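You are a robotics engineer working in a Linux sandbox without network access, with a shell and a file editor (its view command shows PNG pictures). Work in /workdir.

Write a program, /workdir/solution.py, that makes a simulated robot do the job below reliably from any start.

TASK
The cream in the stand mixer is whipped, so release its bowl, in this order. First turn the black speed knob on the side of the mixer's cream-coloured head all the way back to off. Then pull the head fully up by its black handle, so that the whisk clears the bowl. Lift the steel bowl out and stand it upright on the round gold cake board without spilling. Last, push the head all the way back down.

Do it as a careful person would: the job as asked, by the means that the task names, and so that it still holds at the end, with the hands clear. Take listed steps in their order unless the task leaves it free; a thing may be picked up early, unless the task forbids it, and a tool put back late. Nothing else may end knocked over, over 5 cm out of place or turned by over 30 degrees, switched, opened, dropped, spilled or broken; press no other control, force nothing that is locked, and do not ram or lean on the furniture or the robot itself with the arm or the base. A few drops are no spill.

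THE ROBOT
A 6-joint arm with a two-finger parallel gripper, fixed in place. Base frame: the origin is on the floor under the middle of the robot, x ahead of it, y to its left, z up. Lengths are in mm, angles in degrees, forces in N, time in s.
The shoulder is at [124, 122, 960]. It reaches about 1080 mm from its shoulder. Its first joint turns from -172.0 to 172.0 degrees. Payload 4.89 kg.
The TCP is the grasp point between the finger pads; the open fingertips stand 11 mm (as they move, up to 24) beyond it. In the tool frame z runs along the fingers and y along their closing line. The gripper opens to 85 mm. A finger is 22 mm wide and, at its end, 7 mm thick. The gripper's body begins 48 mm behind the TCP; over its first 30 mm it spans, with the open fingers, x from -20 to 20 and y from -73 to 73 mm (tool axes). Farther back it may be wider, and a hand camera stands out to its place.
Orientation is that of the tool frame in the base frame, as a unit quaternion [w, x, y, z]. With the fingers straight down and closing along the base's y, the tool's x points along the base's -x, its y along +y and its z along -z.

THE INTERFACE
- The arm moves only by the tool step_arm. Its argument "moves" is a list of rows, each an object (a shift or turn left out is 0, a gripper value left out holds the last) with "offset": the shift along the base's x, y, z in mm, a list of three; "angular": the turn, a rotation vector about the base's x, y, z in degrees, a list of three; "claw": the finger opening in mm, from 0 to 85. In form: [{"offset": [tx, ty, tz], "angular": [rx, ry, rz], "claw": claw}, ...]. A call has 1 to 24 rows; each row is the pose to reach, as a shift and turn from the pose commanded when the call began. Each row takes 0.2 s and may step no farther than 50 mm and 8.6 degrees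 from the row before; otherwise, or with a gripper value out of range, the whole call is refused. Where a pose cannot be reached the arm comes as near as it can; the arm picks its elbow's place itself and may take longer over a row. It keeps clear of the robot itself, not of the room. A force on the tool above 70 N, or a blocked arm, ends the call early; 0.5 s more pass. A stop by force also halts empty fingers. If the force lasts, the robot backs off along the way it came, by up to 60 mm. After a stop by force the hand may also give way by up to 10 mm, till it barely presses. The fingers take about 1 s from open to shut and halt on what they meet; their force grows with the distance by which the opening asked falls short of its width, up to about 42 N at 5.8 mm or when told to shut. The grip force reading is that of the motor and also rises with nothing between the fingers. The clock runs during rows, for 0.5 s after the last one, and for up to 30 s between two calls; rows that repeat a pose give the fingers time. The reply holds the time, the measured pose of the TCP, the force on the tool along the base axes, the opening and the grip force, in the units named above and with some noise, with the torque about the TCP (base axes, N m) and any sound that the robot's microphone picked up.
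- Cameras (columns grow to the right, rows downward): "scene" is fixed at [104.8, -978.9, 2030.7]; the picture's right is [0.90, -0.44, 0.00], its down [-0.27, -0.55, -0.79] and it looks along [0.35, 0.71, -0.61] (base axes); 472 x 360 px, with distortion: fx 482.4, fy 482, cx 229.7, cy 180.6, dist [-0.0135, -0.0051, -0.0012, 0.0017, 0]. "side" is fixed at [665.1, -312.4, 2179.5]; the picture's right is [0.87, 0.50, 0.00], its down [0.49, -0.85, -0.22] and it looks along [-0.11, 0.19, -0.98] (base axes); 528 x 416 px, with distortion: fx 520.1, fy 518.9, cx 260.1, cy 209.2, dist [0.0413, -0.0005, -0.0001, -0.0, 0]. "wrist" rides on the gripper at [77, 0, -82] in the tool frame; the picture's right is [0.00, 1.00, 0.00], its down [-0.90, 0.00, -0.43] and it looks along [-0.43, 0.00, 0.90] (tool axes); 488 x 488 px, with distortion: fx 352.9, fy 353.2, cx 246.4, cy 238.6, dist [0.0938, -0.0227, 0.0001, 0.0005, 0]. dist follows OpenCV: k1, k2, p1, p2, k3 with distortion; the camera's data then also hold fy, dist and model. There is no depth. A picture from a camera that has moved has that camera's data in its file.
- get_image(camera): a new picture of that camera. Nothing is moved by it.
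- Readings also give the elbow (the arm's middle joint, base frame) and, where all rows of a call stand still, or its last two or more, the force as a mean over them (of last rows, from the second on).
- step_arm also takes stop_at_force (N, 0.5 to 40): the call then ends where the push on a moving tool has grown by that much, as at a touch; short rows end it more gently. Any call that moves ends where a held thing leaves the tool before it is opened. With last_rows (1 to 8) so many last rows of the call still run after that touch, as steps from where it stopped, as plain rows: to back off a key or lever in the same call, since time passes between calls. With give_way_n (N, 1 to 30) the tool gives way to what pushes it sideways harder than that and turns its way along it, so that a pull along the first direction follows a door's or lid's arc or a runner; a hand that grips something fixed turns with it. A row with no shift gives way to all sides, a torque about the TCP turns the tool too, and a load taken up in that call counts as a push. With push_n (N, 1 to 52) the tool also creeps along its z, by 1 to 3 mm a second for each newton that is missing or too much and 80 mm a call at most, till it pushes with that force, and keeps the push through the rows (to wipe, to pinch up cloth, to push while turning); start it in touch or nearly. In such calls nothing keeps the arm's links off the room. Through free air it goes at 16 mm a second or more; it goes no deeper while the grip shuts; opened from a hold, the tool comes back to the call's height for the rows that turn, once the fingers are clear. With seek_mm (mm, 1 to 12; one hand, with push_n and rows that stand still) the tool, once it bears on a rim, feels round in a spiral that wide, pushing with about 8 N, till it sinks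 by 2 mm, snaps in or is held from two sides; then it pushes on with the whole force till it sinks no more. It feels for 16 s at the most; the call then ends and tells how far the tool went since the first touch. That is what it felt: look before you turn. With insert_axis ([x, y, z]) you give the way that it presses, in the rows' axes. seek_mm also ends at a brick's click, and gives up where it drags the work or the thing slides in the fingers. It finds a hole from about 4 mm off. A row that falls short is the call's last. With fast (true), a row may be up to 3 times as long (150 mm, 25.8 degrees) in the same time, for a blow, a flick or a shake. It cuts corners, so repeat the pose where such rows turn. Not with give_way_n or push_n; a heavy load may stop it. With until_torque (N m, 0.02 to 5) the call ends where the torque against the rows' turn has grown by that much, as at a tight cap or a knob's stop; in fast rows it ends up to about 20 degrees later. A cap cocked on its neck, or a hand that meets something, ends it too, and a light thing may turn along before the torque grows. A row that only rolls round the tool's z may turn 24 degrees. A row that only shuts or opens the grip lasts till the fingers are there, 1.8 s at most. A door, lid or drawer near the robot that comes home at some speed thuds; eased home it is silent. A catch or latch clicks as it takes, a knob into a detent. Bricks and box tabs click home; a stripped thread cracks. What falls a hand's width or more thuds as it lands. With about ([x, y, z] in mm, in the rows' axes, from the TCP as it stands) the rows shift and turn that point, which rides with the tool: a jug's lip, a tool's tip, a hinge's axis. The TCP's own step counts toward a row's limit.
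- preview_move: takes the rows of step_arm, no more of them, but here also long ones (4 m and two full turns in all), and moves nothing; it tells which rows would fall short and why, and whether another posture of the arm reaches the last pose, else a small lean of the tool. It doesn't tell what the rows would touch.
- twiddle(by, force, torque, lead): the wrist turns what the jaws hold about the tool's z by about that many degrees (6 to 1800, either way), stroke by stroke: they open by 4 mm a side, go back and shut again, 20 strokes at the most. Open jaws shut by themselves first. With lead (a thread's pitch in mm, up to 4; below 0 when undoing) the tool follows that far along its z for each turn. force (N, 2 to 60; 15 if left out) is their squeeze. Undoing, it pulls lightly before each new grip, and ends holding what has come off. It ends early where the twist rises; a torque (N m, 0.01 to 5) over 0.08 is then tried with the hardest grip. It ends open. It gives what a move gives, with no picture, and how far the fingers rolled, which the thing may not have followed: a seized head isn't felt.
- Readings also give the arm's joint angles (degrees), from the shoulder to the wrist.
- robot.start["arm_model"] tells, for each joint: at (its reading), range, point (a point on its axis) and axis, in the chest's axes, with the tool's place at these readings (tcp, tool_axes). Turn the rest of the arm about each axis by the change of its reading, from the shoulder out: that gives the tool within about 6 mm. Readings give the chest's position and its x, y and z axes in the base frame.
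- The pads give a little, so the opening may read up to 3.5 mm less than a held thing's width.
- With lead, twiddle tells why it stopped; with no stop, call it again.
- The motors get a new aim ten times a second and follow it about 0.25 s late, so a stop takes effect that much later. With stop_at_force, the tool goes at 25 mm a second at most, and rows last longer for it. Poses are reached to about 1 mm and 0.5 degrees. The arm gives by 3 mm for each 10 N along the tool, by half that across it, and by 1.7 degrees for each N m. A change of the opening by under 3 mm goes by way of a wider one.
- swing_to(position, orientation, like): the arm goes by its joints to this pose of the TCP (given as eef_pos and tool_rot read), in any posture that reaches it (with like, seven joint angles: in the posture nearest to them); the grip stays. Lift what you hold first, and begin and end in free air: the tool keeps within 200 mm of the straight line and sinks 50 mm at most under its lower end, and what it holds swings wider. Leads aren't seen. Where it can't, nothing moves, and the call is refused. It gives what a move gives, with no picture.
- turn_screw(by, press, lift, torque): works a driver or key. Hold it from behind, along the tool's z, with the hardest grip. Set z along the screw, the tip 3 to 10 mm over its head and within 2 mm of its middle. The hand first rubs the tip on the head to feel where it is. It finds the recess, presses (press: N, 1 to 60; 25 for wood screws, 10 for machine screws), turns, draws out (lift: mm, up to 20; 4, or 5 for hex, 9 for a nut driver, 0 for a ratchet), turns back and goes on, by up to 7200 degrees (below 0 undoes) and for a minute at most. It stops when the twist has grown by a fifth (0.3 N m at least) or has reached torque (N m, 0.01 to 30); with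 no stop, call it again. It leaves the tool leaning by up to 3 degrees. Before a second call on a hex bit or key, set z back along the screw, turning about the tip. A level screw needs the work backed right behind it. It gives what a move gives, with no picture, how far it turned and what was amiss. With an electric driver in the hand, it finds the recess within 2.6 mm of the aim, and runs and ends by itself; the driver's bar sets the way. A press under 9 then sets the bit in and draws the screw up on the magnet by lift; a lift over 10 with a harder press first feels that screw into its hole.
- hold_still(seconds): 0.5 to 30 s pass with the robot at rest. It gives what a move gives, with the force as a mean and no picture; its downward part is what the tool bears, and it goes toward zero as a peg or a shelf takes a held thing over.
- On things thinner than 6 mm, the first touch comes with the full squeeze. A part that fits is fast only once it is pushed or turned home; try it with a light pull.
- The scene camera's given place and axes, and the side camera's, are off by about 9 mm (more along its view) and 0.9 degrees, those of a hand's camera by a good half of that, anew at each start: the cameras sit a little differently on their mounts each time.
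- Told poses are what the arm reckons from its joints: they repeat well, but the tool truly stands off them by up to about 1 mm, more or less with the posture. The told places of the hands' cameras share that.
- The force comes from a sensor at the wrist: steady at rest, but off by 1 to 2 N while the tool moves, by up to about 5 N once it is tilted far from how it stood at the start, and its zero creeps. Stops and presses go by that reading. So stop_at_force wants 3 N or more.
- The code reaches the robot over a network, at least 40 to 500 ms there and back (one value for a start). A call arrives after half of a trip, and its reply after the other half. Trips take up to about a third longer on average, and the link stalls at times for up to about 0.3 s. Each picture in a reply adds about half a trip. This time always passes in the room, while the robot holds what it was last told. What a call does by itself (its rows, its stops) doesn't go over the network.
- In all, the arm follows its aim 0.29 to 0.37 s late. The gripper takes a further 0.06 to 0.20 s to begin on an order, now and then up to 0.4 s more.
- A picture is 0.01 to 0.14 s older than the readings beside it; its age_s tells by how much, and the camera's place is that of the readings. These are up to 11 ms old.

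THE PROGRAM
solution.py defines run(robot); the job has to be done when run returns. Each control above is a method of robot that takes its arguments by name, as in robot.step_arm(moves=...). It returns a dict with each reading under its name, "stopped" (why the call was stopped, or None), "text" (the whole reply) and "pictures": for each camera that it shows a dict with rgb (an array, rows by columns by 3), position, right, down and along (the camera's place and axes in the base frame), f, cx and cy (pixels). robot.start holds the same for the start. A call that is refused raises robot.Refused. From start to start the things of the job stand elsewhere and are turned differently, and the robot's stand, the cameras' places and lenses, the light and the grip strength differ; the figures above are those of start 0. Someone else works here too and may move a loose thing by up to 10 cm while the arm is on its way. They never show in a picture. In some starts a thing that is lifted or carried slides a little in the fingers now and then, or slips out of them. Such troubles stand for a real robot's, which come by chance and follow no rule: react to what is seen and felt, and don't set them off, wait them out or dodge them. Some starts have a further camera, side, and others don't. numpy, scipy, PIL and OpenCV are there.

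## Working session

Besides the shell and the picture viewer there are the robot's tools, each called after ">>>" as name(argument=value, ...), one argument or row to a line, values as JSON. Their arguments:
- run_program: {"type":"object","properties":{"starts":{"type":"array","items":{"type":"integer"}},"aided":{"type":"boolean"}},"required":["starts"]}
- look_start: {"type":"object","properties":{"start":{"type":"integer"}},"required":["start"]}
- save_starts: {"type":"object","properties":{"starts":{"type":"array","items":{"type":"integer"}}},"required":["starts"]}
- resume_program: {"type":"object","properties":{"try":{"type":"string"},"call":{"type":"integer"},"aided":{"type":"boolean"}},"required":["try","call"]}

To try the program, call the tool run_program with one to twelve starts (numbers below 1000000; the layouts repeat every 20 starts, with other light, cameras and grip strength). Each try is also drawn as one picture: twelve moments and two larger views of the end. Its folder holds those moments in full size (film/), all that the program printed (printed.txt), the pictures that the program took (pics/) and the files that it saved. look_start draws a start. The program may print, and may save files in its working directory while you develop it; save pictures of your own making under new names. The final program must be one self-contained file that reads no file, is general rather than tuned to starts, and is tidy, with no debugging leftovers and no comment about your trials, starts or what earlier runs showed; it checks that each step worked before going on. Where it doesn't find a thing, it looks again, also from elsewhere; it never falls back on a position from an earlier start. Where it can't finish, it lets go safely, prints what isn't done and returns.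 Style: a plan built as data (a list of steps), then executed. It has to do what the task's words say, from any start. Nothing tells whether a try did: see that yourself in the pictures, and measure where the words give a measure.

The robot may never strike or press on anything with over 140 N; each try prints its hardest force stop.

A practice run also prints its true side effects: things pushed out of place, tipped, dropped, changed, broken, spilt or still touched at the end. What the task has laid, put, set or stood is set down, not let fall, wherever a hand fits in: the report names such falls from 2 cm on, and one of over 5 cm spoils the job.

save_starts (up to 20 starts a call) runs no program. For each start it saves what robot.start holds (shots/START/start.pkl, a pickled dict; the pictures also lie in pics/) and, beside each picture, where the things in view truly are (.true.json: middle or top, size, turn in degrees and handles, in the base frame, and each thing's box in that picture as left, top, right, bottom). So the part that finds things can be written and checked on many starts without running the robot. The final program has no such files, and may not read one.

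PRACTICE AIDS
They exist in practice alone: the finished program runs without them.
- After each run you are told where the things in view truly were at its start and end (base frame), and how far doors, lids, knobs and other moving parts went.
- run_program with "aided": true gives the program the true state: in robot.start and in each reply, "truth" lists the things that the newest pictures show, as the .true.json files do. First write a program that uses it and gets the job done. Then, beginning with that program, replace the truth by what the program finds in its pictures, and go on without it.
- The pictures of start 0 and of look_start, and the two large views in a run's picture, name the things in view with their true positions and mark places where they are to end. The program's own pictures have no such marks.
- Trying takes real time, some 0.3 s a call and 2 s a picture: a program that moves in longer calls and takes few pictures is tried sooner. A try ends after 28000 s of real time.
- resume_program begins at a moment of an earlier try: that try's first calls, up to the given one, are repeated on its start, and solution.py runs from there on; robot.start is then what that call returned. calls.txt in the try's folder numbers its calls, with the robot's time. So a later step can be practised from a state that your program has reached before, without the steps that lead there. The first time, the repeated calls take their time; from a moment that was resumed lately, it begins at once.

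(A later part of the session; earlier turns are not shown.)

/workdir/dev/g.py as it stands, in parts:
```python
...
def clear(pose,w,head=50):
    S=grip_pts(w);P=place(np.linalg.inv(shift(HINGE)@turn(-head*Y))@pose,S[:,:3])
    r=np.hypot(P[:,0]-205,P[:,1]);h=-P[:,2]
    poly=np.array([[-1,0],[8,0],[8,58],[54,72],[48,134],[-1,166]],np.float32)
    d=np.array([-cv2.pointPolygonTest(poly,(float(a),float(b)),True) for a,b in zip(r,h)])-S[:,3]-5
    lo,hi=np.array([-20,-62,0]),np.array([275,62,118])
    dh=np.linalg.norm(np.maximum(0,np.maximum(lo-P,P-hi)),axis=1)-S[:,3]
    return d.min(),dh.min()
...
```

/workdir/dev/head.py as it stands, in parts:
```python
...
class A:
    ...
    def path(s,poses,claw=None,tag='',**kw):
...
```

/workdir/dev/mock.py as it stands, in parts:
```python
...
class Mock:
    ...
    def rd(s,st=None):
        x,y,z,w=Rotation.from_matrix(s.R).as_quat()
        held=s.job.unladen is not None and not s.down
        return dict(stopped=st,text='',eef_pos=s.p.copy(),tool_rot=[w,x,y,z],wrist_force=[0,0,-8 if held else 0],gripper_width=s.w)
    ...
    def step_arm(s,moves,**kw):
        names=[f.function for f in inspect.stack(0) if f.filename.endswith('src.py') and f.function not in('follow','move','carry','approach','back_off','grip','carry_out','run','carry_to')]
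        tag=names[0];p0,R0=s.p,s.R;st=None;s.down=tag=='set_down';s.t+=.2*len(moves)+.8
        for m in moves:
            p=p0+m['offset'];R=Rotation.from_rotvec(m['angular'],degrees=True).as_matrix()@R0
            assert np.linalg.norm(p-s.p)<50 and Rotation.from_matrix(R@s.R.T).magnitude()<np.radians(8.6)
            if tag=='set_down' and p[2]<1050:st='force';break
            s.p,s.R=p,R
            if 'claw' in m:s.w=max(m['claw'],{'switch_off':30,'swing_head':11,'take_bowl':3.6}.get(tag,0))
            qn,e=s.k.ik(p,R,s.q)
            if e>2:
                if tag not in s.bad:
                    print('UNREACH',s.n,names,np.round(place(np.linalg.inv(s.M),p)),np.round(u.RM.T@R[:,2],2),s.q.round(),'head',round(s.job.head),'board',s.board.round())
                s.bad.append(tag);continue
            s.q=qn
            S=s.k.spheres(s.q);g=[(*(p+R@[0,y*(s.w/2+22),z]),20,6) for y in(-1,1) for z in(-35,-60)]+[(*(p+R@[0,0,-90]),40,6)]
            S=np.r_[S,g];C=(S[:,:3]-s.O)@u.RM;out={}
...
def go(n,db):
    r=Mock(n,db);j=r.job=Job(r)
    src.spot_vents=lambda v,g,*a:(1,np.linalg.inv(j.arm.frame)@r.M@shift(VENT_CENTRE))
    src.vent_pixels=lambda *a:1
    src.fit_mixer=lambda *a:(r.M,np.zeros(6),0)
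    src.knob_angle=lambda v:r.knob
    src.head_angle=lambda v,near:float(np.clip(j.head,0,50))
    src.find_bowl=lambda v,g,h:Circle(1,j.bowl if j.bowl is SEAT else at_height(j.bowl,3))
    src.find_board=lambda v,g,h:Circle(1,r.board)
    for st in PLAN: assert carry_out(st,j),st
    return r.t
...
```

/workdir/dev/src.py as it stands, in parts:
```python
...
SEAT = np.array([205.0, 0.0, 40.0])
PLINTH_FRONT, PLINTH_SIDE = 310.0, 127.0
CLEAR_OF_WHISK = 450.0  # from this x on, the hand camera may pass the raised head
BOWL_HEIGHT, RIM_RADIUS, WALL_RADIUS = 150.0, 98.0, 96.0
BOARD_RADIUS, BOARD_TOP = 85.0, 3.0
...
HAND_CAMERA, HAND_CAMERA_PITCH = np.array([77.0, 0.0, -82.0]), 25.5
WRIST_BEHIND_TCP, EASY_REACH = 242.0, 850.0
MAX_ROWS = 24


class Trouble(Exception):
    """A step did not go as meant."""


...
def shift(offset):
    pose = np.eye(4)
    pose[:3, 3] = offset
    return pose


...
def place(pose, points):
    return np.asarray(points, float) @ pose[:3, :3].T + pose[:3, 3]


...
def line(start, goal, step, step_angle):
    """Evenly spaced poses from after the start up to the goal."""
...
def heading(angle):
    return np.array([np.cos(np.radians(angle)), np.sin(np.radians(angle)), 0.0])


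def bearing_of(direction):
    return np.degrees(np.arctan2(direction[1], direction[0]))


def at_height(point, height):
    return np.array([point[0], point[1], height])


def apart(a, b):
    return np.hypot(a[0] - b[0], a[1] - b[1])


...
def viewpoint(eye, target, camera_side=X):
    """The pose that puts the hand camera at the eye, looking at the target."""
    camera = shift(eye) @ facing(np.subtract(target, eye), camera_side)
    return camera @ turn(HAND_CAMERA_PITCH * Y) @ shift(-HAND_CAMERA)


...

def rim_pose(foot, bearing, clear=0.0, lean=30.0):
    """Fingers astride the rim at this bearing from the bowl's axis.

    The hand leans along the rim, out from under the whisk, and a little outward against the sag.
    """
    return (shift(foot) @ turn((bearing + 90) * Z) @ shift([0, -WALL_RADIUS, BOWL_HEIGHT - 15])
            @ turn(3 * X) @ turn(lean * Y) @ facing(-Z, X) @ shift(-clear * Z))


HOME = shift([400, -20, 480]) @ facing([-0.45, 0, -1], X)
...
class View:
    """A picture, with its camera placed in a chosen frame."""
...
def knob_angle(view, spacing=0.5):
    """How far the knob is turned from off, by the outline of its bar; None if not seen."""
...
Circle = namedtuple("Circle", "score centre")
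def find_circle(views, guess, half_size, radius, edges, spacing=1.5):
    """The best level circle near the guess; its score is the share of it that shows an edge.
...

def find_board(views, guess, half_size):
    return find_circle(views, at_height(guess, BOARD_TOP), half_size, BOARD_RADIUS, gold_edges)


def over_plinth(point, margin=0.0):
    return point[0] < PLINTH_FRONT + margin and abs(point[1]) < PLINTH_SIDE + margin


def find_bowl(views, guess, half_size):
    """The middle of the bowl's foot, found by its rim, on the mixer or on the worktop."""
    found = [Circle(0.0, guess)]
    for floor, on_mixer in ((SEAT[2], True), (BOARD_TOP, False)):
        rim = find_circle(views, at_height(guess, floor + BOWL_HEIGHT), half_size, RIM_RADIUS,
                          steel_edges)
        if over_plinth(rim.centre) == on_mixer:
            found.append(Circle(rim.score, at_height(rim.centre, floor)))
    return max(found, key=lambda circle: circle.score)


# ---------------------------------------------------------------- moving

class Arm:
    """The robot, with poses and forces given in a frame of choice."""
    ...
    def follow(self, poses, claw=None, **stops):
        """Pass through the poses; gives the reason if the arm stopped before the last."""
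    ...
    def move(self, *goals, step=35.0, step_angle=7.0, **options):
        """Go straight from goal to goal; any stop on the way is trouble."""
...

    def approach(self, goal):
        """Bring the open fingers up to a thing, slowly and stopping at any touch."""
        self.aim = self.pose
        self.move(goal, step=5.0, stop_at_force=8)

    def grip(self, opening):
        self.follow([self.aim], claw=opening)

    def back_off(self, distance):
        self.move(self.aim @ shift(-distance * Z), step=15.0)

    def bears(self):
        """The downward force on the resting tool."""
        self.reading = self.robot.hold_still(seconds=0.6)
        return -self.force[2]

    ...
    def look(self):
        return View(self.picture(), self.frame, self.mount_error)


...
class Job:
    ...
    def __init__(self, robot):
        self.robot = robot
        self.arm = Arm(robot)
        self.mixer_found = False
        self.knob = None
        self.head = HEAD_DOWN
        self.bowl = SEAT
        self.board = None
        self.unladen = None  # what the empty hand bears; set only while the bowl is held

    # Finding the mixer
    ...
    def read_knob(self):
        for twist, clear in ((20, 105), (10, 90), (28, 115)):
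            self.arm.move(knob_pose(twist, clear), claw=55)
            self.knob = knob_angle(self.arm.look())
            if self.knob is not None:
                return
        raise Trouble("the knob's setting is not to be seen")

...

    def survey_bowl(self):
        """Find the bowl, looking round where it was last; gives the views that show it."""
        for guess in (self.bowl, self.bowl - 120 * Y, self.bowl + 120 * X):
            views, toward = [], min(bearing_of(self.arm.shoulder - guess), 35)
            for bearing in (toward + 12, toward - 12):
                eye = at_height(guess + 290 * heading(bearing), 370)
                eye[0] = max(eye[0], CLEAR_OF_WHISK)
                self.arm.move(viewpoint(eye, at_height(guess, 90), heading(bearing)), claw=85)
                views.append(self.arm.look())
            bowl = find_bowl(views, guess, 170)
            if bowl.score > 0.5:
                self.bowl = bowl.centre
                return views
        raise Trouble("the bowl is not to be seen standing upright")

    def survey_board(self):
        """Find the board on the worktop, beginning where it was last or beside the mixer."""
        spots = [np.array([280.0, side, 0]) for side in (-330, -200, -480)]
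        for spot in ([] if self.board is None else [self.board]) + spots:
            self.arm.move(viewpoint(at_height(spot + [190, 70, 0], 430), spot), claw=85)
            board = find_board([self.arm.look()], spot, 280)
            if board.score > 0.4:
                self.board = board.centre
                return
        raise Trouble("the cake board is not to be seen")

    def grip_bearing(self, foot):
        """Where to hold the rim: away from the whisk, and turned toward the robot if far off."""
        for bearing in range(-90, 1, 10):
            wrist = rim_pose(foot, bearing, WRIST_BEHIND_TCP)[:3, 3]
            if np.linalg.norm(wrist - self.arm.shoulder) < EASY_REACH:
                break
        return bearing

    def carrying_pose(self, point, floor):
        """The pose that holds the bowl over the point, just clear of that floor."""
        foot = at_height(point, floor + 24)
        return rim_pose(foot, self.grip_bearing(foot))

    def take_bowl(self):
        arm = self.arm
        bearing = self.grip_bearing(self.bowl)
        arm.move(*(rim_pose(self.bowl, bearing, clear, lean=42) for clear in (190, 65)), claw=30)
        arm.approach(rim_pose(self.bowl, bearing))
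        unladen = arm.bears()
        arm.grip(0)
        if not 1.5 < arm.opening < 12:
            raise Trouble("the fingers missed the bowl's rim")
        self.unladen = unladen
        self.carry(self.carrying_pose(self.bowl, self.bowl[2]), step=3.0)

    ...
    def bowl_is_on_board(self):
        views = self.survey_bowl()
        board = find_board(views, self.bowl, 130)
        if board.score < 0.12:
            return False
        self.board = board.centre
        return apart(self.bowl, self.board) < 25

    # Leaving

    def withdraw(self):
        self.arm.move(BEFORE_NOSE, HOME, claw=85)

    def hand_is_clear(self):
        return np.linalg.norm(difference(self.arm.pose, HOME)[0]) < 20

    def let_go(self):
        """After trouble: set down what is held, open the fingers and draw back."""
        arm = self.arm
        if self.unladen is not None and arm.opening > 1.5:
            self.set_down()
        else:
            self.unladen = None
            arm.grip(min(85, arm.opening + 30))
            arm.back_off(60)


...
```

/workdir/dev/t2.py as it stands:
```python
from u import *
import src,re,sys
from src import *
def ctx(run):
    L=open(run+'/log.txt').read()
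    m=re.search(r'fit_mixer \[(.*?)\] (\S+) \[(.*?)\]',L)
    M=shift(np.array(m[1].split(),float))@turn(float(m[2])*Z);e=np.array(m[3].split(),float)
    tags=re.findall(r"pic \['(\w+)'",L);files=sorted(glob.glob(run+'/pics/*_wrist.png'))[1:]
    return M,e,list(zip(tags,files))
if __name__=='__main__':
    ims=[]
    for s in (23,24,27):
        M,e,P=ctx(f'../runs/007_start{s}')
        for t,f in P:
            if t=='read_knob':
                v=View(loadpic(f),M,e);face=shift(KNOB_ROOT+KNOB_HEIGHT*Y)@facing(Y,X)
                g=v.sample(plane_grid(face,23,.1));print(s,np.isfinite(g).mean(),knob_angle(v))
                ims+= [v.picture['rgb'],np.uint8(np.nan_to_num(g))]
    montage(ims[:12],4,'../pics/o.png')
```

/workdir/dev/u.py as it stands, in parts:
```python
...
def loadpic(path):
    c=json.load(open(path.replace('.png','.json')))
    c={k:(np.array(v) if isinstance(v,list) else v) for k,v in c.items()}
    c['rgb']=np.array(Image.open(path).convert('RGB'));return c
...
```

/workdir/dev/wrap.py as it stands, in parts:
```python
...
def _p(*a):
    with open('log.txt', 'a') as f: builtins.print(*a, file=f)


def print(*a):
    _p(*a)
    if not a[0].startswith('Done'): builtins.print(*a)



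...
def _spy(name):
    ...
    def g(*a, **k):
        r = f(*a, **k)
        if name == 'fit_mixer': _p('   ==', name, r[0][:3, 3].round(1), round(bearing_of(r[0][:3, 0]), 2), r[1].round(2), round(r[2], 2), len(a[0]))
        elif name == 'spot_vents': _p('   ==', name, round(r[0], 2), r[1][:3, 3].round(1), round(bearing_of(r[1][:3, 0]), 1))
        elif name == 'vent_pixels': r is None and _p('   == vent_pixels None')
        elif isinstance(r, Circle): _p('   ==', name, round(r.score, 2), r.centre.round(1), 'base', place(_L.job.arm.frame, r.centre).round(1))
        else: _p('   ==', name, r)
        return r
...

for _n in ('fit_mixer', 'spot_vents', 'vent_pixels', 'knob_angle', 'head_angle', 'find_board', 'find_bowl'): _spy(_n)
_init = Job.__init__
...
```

View /workdir/pics/o.png

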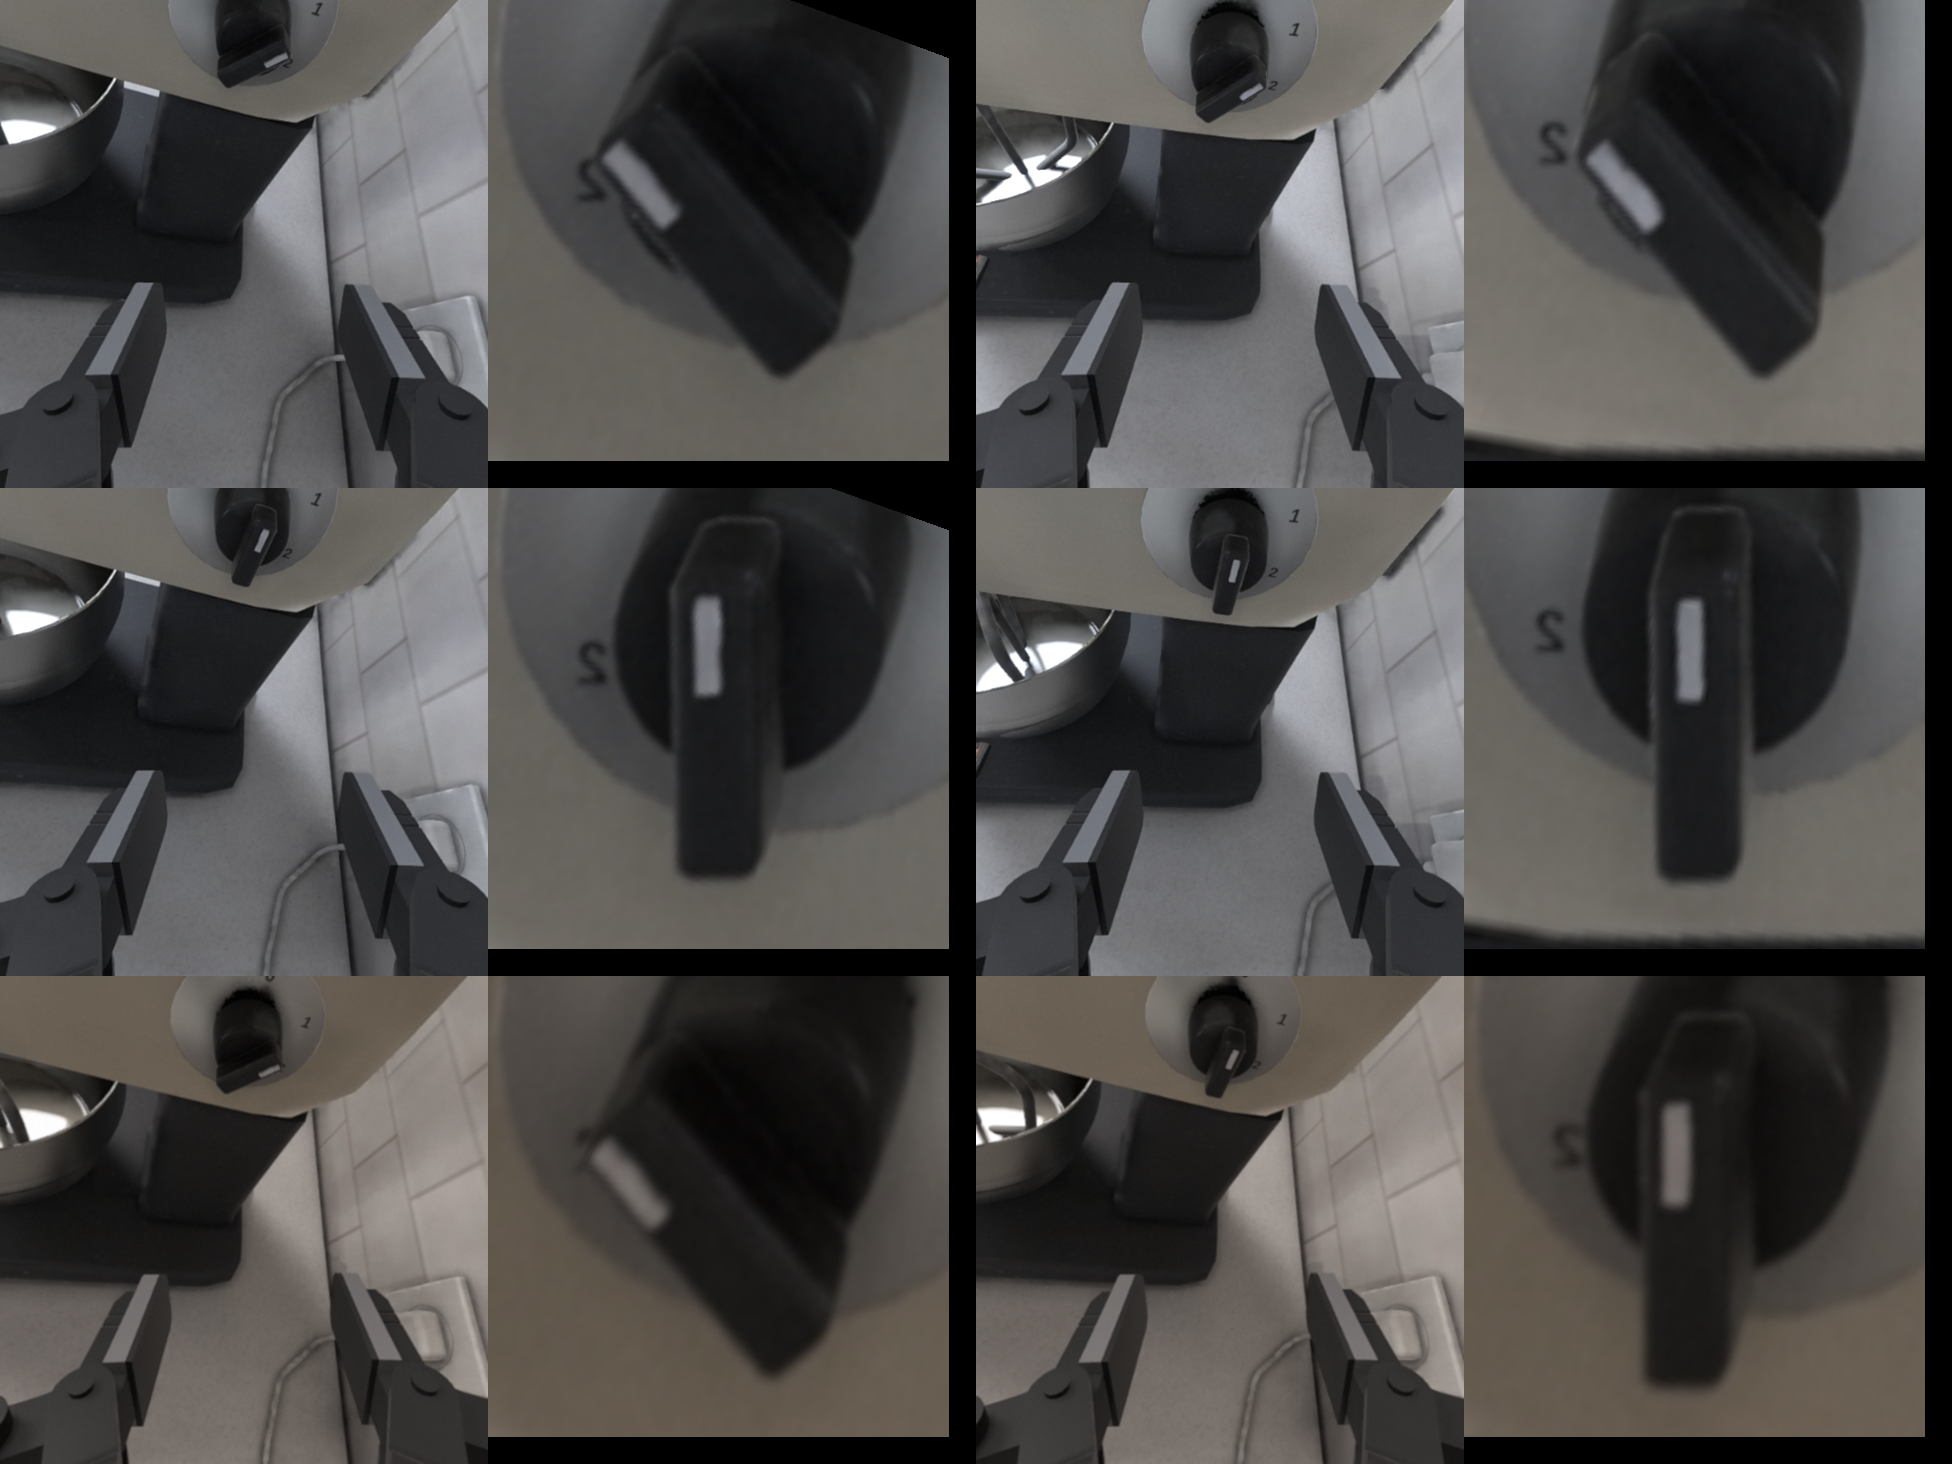

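```bash
cd /workdir/dev; cp src.py src_v1.py; python3 - <<'E'
s=open('src.py').read()
a=s.index("    def survey_bowl(self):");b=s.index("    # Leaving")
s=s[:a]+'''    def survey_bowl(self):
        """Find the bowl, looking round where it was last; gives the views that show it."""
        for guess in (self.bowl, self.bowl - 120 * Y, self.bowl + 120 * X):
            views, toward = [], min(bearing_of(self.arm.shoulder - guess), 35)
            for bearing in (toward + 12, toward - 12):
                eye = at_height(guess + 290 * heading(bearing), 370)
                eye[0] = max(eye[0], CLEAR_OF_WHISK)
                self.arm.move(viewpoint(eye, at_height(guess, 90), heading(bearing)), claw=85)
                views.append(self.arm.look())
            bowl = find_bowl(views, guess, 170)
            if bowl is not None:
                self.bowl = bowl
                return views
        raise Trouble("the bowl is not to be seen standing upright")

    def survey_board(self):
        """Find the board on the free worktop beside the mixer."""
        for side in (-330, -200, -480):
            spot = np.array([280.0, side, 0])
            self.arm.move(viewpoint(at_height(spot + [190, 70, 0], 430), spot), claw=85)
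            self.board = find_board([self.arm.look()], spot, 280)
            if self.board is not None:
                return
        raise Trouble("the cake board is not to be seen")

    def grip_bearing(self, foot):
        """Where to hold the rim: away from the whisk, and turned toward the robot if far off."""
        for bearing in range(-100, 1, 10):
            wrist = rim_pose(foot, bearing, WRIST_BEHIND_TCP)[:3, 3]
            if np.linalg.norm(wrist - self.arm.shoulder) < EASY_REACH:
                break
        return bearing

    def pinch_rim(self, bearing):
        """Shut the fingers on the rim; gives how far apart they stay."""
        arm = self.arm
        arm.approach(rim_pose(self.bowl, bearing), claw=30)
        self.unladen = arm.bears()
        arm.grip(0)
        return arm.opening

    def take_bowl(self):
        """Feel along the rim for a spot where the pads lie flush, and lift the bowl by it."""
        arm = self.arm
        first, openings = self.grip_bearing(self.bowl), {}
        arm.move(*(rim_pose(self.bowl, first, clear, lean=42) for clear in (190, 65)), claw=30)
        for bearing in (first, first - 8, first + 8):
            openings[bearing] = self.pinch_rim(bearing)
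            if openings[bearing] < FLUSH_OPENING:
                break
            arm.grip(30)
        else:
            self.pinch_rim(min(openings, key=openings.get))
        if not SHUT_OPENING < arm.opening < 12:
            raise Trouble("the fingers missed the bowl's rim")
        self.holding = True
        self.carry(shift(CARRY_HEIGHT * Z) @ arm.aim, step=3.0)

    def carry(self, *goals, step=12.0):
        arm = self.arm
        try:
            arm.move(*goals, step=step, step_angle=3.0)
        finally:
            self.bowl = place(arm.pose @ np.linalg.inv(rim_pose(np.zeros(3), 0)), np.zeros(3))
        if arm.opening < SHUT_OPENING or arm.bears() - self.unladen < 4:
            raise Trouble("the hand no longer bears the bowl")

    def carry_to_board(self):
        """Carry the bowl low: just over the plinth till clear of it, then just over the worktop."""
        def over(spot, floor):
            foot = at_height(spot, floor + CARRY_HEIGHT)
            return rim_pose(foot, self.grip_bearing(foot))

        near = [spot for spot in np.linspace(self.bowl, self.board, 50)
                if over_plinth(spot, margin=RIM_RADIUS)]
        if near:
            self.carry(over(self.bowl, SEAT[2]), over(near[-1], SEAT[2]), over(near[-1], BOARD_TOP))
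        self.carry(over(self.board, BOARD_TOP))

    def set_down(self):
        """Lower the bowl until what is under it takes its weight, then let go."""
        arm = self.arm
        lowest = shift(-(self.bowl[2] + 12) * Z) @ arm.aim
        arm.follow(line(arm.aim, lowest, 1.5, 1.0), stop_at_force=5)
        for _ in range(8):
            if arm.bears() - self.unladen < 2:
                break
            arm.follow(line(arm.aim, shift(-3 * Z) @ arm.aim, 1.5, 1.0))
        self.holding = False
        arm.grip(30)
        arm.back_off(70)

    def move_bowl(self):
        self.arm.move(HOME, claw=85)
        if self.board is None:
            self.survey_board()
        self.survey_bowl()
        self.take_bowl()
        self.carry_to_board()
        board = find_board([self.arm.look()], self.board, 130)
        if board is not None and apart(board, self.board) > ON_BOARD:
            self.board = board
            self.carry_to_board()
        self.set_down()

    def bowl_is_on_board(self):
        views = self.survey_bowl()
        self.board = find_board(views, self.bowl, 130)
        return self.board is not None and apart(self.bowl, self.board) < ON_BOARD

'''+s[b:]
s=s.replace("""        if self.unladen is not None and arm.opening > 1.5:
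            self.set_down()
        else:
            self.unladen = None
""","""        if self.holding and arm.opening > SHUT_OPENING:
            self.set_down()
        else:
            self.holding = False
""")
s=s.replace("""        self.unladen = None  # what the empty hand bears; set only while the bowl is held
""","""        self.holding = False
        self.unladen = 0.0  # what the hand bore just before it took the bowl
""")
s=s.replace('''    def approach(self, goal):
        """Bring the open fingers up to a thing, slowly and stopping at any touch."""
        self.aim = self.pose
        self.move(goal, step=5.0, stop_at_force=8)''','''    def approach(self, goal):
        """Bring the open fingers up to a thing, slowly and stopping at any touch."""
        self.aim = self.pose
        self.move(goal, step=5.0, stop_at_force=8)''')
s=s.replace("arm.approach(rim_pose(self.bowl, bearing), claw=30)","arm.approach(rim_pose(self.bowl, bearing))")
s=s.replace("((20, 105), (10, 90), (28, 115))","((15, 75), (8, 60), (22, 90))")
s=s.replace("""WRIST_BEHIND_TCP, EASY_REACH = 242.0, 850.0
MAX_ROWS = 24
""","""WRIST_BEHIND_TCP, EASY_REACH = 242.0, 850.0
SHUT_OPENING, FLUSH_OPENING = 1.5, 4.7  # fingers with nothing between them; flat on the bowl's wall
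MAX_ROWS = 24

CARRY_HEIGHT = 25.0
ON_BOARD = 20.0  # how far the bowl may stand from the board's middle
""")
a=s.index("def find_board(");b=s.index("# ---------------------------------------------------------------- moving")
s=s[:a]+'''def find_board(views, guess, half_size):
    """The middle of the cake board's top, by its gold edge; None if not seen."""
    edge = find_circle(views, at_height(guess, BOARD_TOP), half_size, BOARD_RADIUS, gold_edges)
    return edge.centre if edge.score > 0.2 else None


def over_plinth(point, margin=0.0):
    return point[0] < PLINTH_FRONT + margin and abs(point[1]) < PLINTH_SIDE + margin


def find_bowl(views, guess, half_size):
    """The middle of the upright bowl's foot, on the mixer or the worktop; None if not seen."""
    best = Circle(0.65, None)
    for floor, on_mixer in ((SEAT[2], True), (BOARD_TOP, False)):
        rim = find_circle(views, at_height(guess, floor + BOWL_HEIGHT), half_size, RIM_RADIUS,
                          steel_edges)
        if over_plinth(rim.centre) == on_mixer and rim.score > best.score:
            best = Circle(rim.score, at_height(rim.centre, floor))
    return best.centre


'''+s[b:]
open('src.py','w').write(s)
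w=open('wrap.py').read()
w=w.replace("'find_board', 'find_bowl'):","'find_circle'):").replace("_p('   ==', name, round(r.score, 2), r.centre","_p('   ==', a[4].__name__, round(r.score, 2), r.centre")
open('wrap.py','w').write(w)
m=open('mock.py').read()
m=m.replace("s.job.unladen is not None and","s.job.holding and").replace("Circle(1,j.bowl if j.bowl is SEAT else at_height(j.bowl,3))","j.bowl if j.bowl is SEAT else at_height(j.bowl,3)").replace("Circle(1,r.board)","r.board").replace("'take_bowl':3.6","'pinch_rim':3.6")
open('mock.py','w').write(m)
E
python3 mock.py 2>&1 | grep -v "{}"; cat > t3.py <<'E'
from t2 import *
V=[]
for r in sorted(glob.glob('../runs/007*')):
    M,e,P=ctx(r);V+=[View(loadpic(f),M,e) for t,f in P if t=='read_knob']
for bar,h in((5,24.5),(6.5,24.5),(7.5,24.5),(7,26),(7,23)):
    src.KNOB_BAR=bar;src.KNOB_HEIGHT=h;print(bar,h,[knob_angle(v) for v in V])
E
python3 t3.py; python3 - <<'E'
import sys;sys.path.insert(0,'/workdir/dev')
from g import *
for b in(-92,-100,-108):print(b,[np.round(clear(P,28)) for P in line(rim_pose(SEAT,-100,65,42),rim_pose(SEAT,b),15,9)],np.round(clear(rim_pose(SEAT+25*Z,b),4)))
E
```

```text
131.8
locate_mixer {'elbow': (14, 18), 'q0': (-68, 18)}
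switch_off {'head': (-4, 10), 'q0': (-71, 10)}
read_knob {'head': (56, 0), 'q0': (-72, 10)}
knob_is_off {'q0': (-72, 10)}
raise_head {'head': (30, 10), 'q0': (-68, 10)}
read_head {'head': (45, 10)}
survey_bowl {'beater': (58, 10), 'q0': (-68, 10)}
take_bowl {'beater': (10, 10), 'arm-beater': (24, 7)}
pinch_rim {'beater': (18, 0), 'arm-beater': (27, 7)}
carry_to_board {'beater': (10, 10), 'arm-beater': (-1, 11)}
set_down {'arm-beater': (59, 11)}
5 24.5 [43, 1, 42, 1, None, 42, None, 2, 44, 1, 42, 1, 42, 1, 44, 1, 42, 1]
6.5 24.5 [45, 1, 43, 1, None, 43, None, 1, 45, 1, 44, 1, 43, 1, 44, 1, 43, 1]
7.5 24.5 [45, 2, 44, 1, None, 44, None, 1, 45, 1, 44, 1, 44, 1, 45, 1, 44, 1]
7 26 [45, 1, 43, 1, None, 43, None, 1, 44, 1, 44, 1, 44, 1, 44, 1, 44, 1]
7 23 [45, 2, 46, 2, None, 44, None, 1, 49, 1, 44, 1, 44, 1, 49, 1, 44, 1]
-92 [array([ 25., 145.]), array([ 23., 138.]), array([ 25., 129.]), array([ 16., 117.])] [ 11. 105.]
-100 [array([ 25., 145.]), array([ 23., 138.]), array([ 23., 130.]), array([ 24., 120.]), array([ 18., 109.])] [ 9. 97.]
-108 [array([ 25., 143.]), array([ 23., 134.]), array([ 22., 124.]), array([ 23., 113.]), array([ 21., 101.])] [ 9. 89.]
```

```bash
cd /workdir/dev; sed -i 's/for bearing in range(-100, 1, 10):/for bearing in range(-78, 1, 6):/; s/clear=0.0, lean=30.0/clear=0.0, lean=32.0/' src.py; python3 mock.py 2>&1 | grep -v "{}"; python3 - <<'E'
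import sys;sys.path.insert(0,'/workdir/dev')
from g import *
for b in(-70,-78,-86):print(b,[np.round(clear(P,28)) for P in line(rim_pose(SEAT,-78,65,42),rim_pose(SEAT,b),15,9)],np.round(clear(rim_pose(SEAT+25*Z,b),4)))
E
```

```text
131.6
locate_mixer {'elbow': (14, 18), 'q0': (-68, 18)}
switch_off {'head': (-4, 10), 'q0': (-71, 10)}
read_knob {'head': (56, 0), 'q0': (-72, 10)}
knob_is_off {'q0': (-72, 10)}
raise_head {'head': (30, 10), 'q0': (-68, 10)}
read_head {'head': (45, 10)}
survey_bowl {'beater': (59, 10), 'q0': (-68, 10)}
take_bowl {'beater': (14, 10)}
pinch_rim {'beater': (20, 10)}
carry_to_board {'beater': (14, 10), 'arm-beater': (36, 11)}
set_down {'arm-beater': (51, 11)}
-70 [array([ 20., 166.]), array([ 21., 161.]), array([ 25., 155.]), array([ 21., 146.])] [ 13. 133.]
-78 [array([ 21., 166.]), array([ 20., 160.]), array([ 23., 154.]), array([ 26., 147.]), array([ 20., 138.])] [ 13. 125.]
-86 [array([ 21., 164.]), array([ 20., 157.]), array([ 23., 149.]), array([ 24., 140.]), array([ 19., 131.])] [ 13. 118.]
```

```bash
cd /workdir/dev; cat src.py wrap.py > ../solution.py; cat > sum.py <<'E'
import sys,glob,re
for r in sorted(glob.glob(f'/workdir/runs/{sys.argv[1]}_*'),key=lambda x:int(x.split('start')[1])):
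    L=open(r+'/log.txt').read()
    g=lambda p:re.findall(p,L)
    print(r.split('/')[-1],'z',g(r'fit_mixer \[.*? ([\d.]+) *\]'),'knob',g(r'knob_angle (\S+)'),'head',[x[:5] for x in g(r'head_angle (\S+)')],'gold',g(r'gold_edges (\S+)'),'steel',[x for x in g(r'steel_edges (\S+)')])
    print('     pinch',g(r'grip/pinch_rim .*? w (\S+ \S+)'),'carry w',g(r'bears/carry .*? w (\S+)'),'down z',g(r'grip/set_down p \[.*? ([\d.]+) *\]'),[l for l in L.split('\n') if l and l[0] not in ' D'])
E
```

```text
(no output)
```

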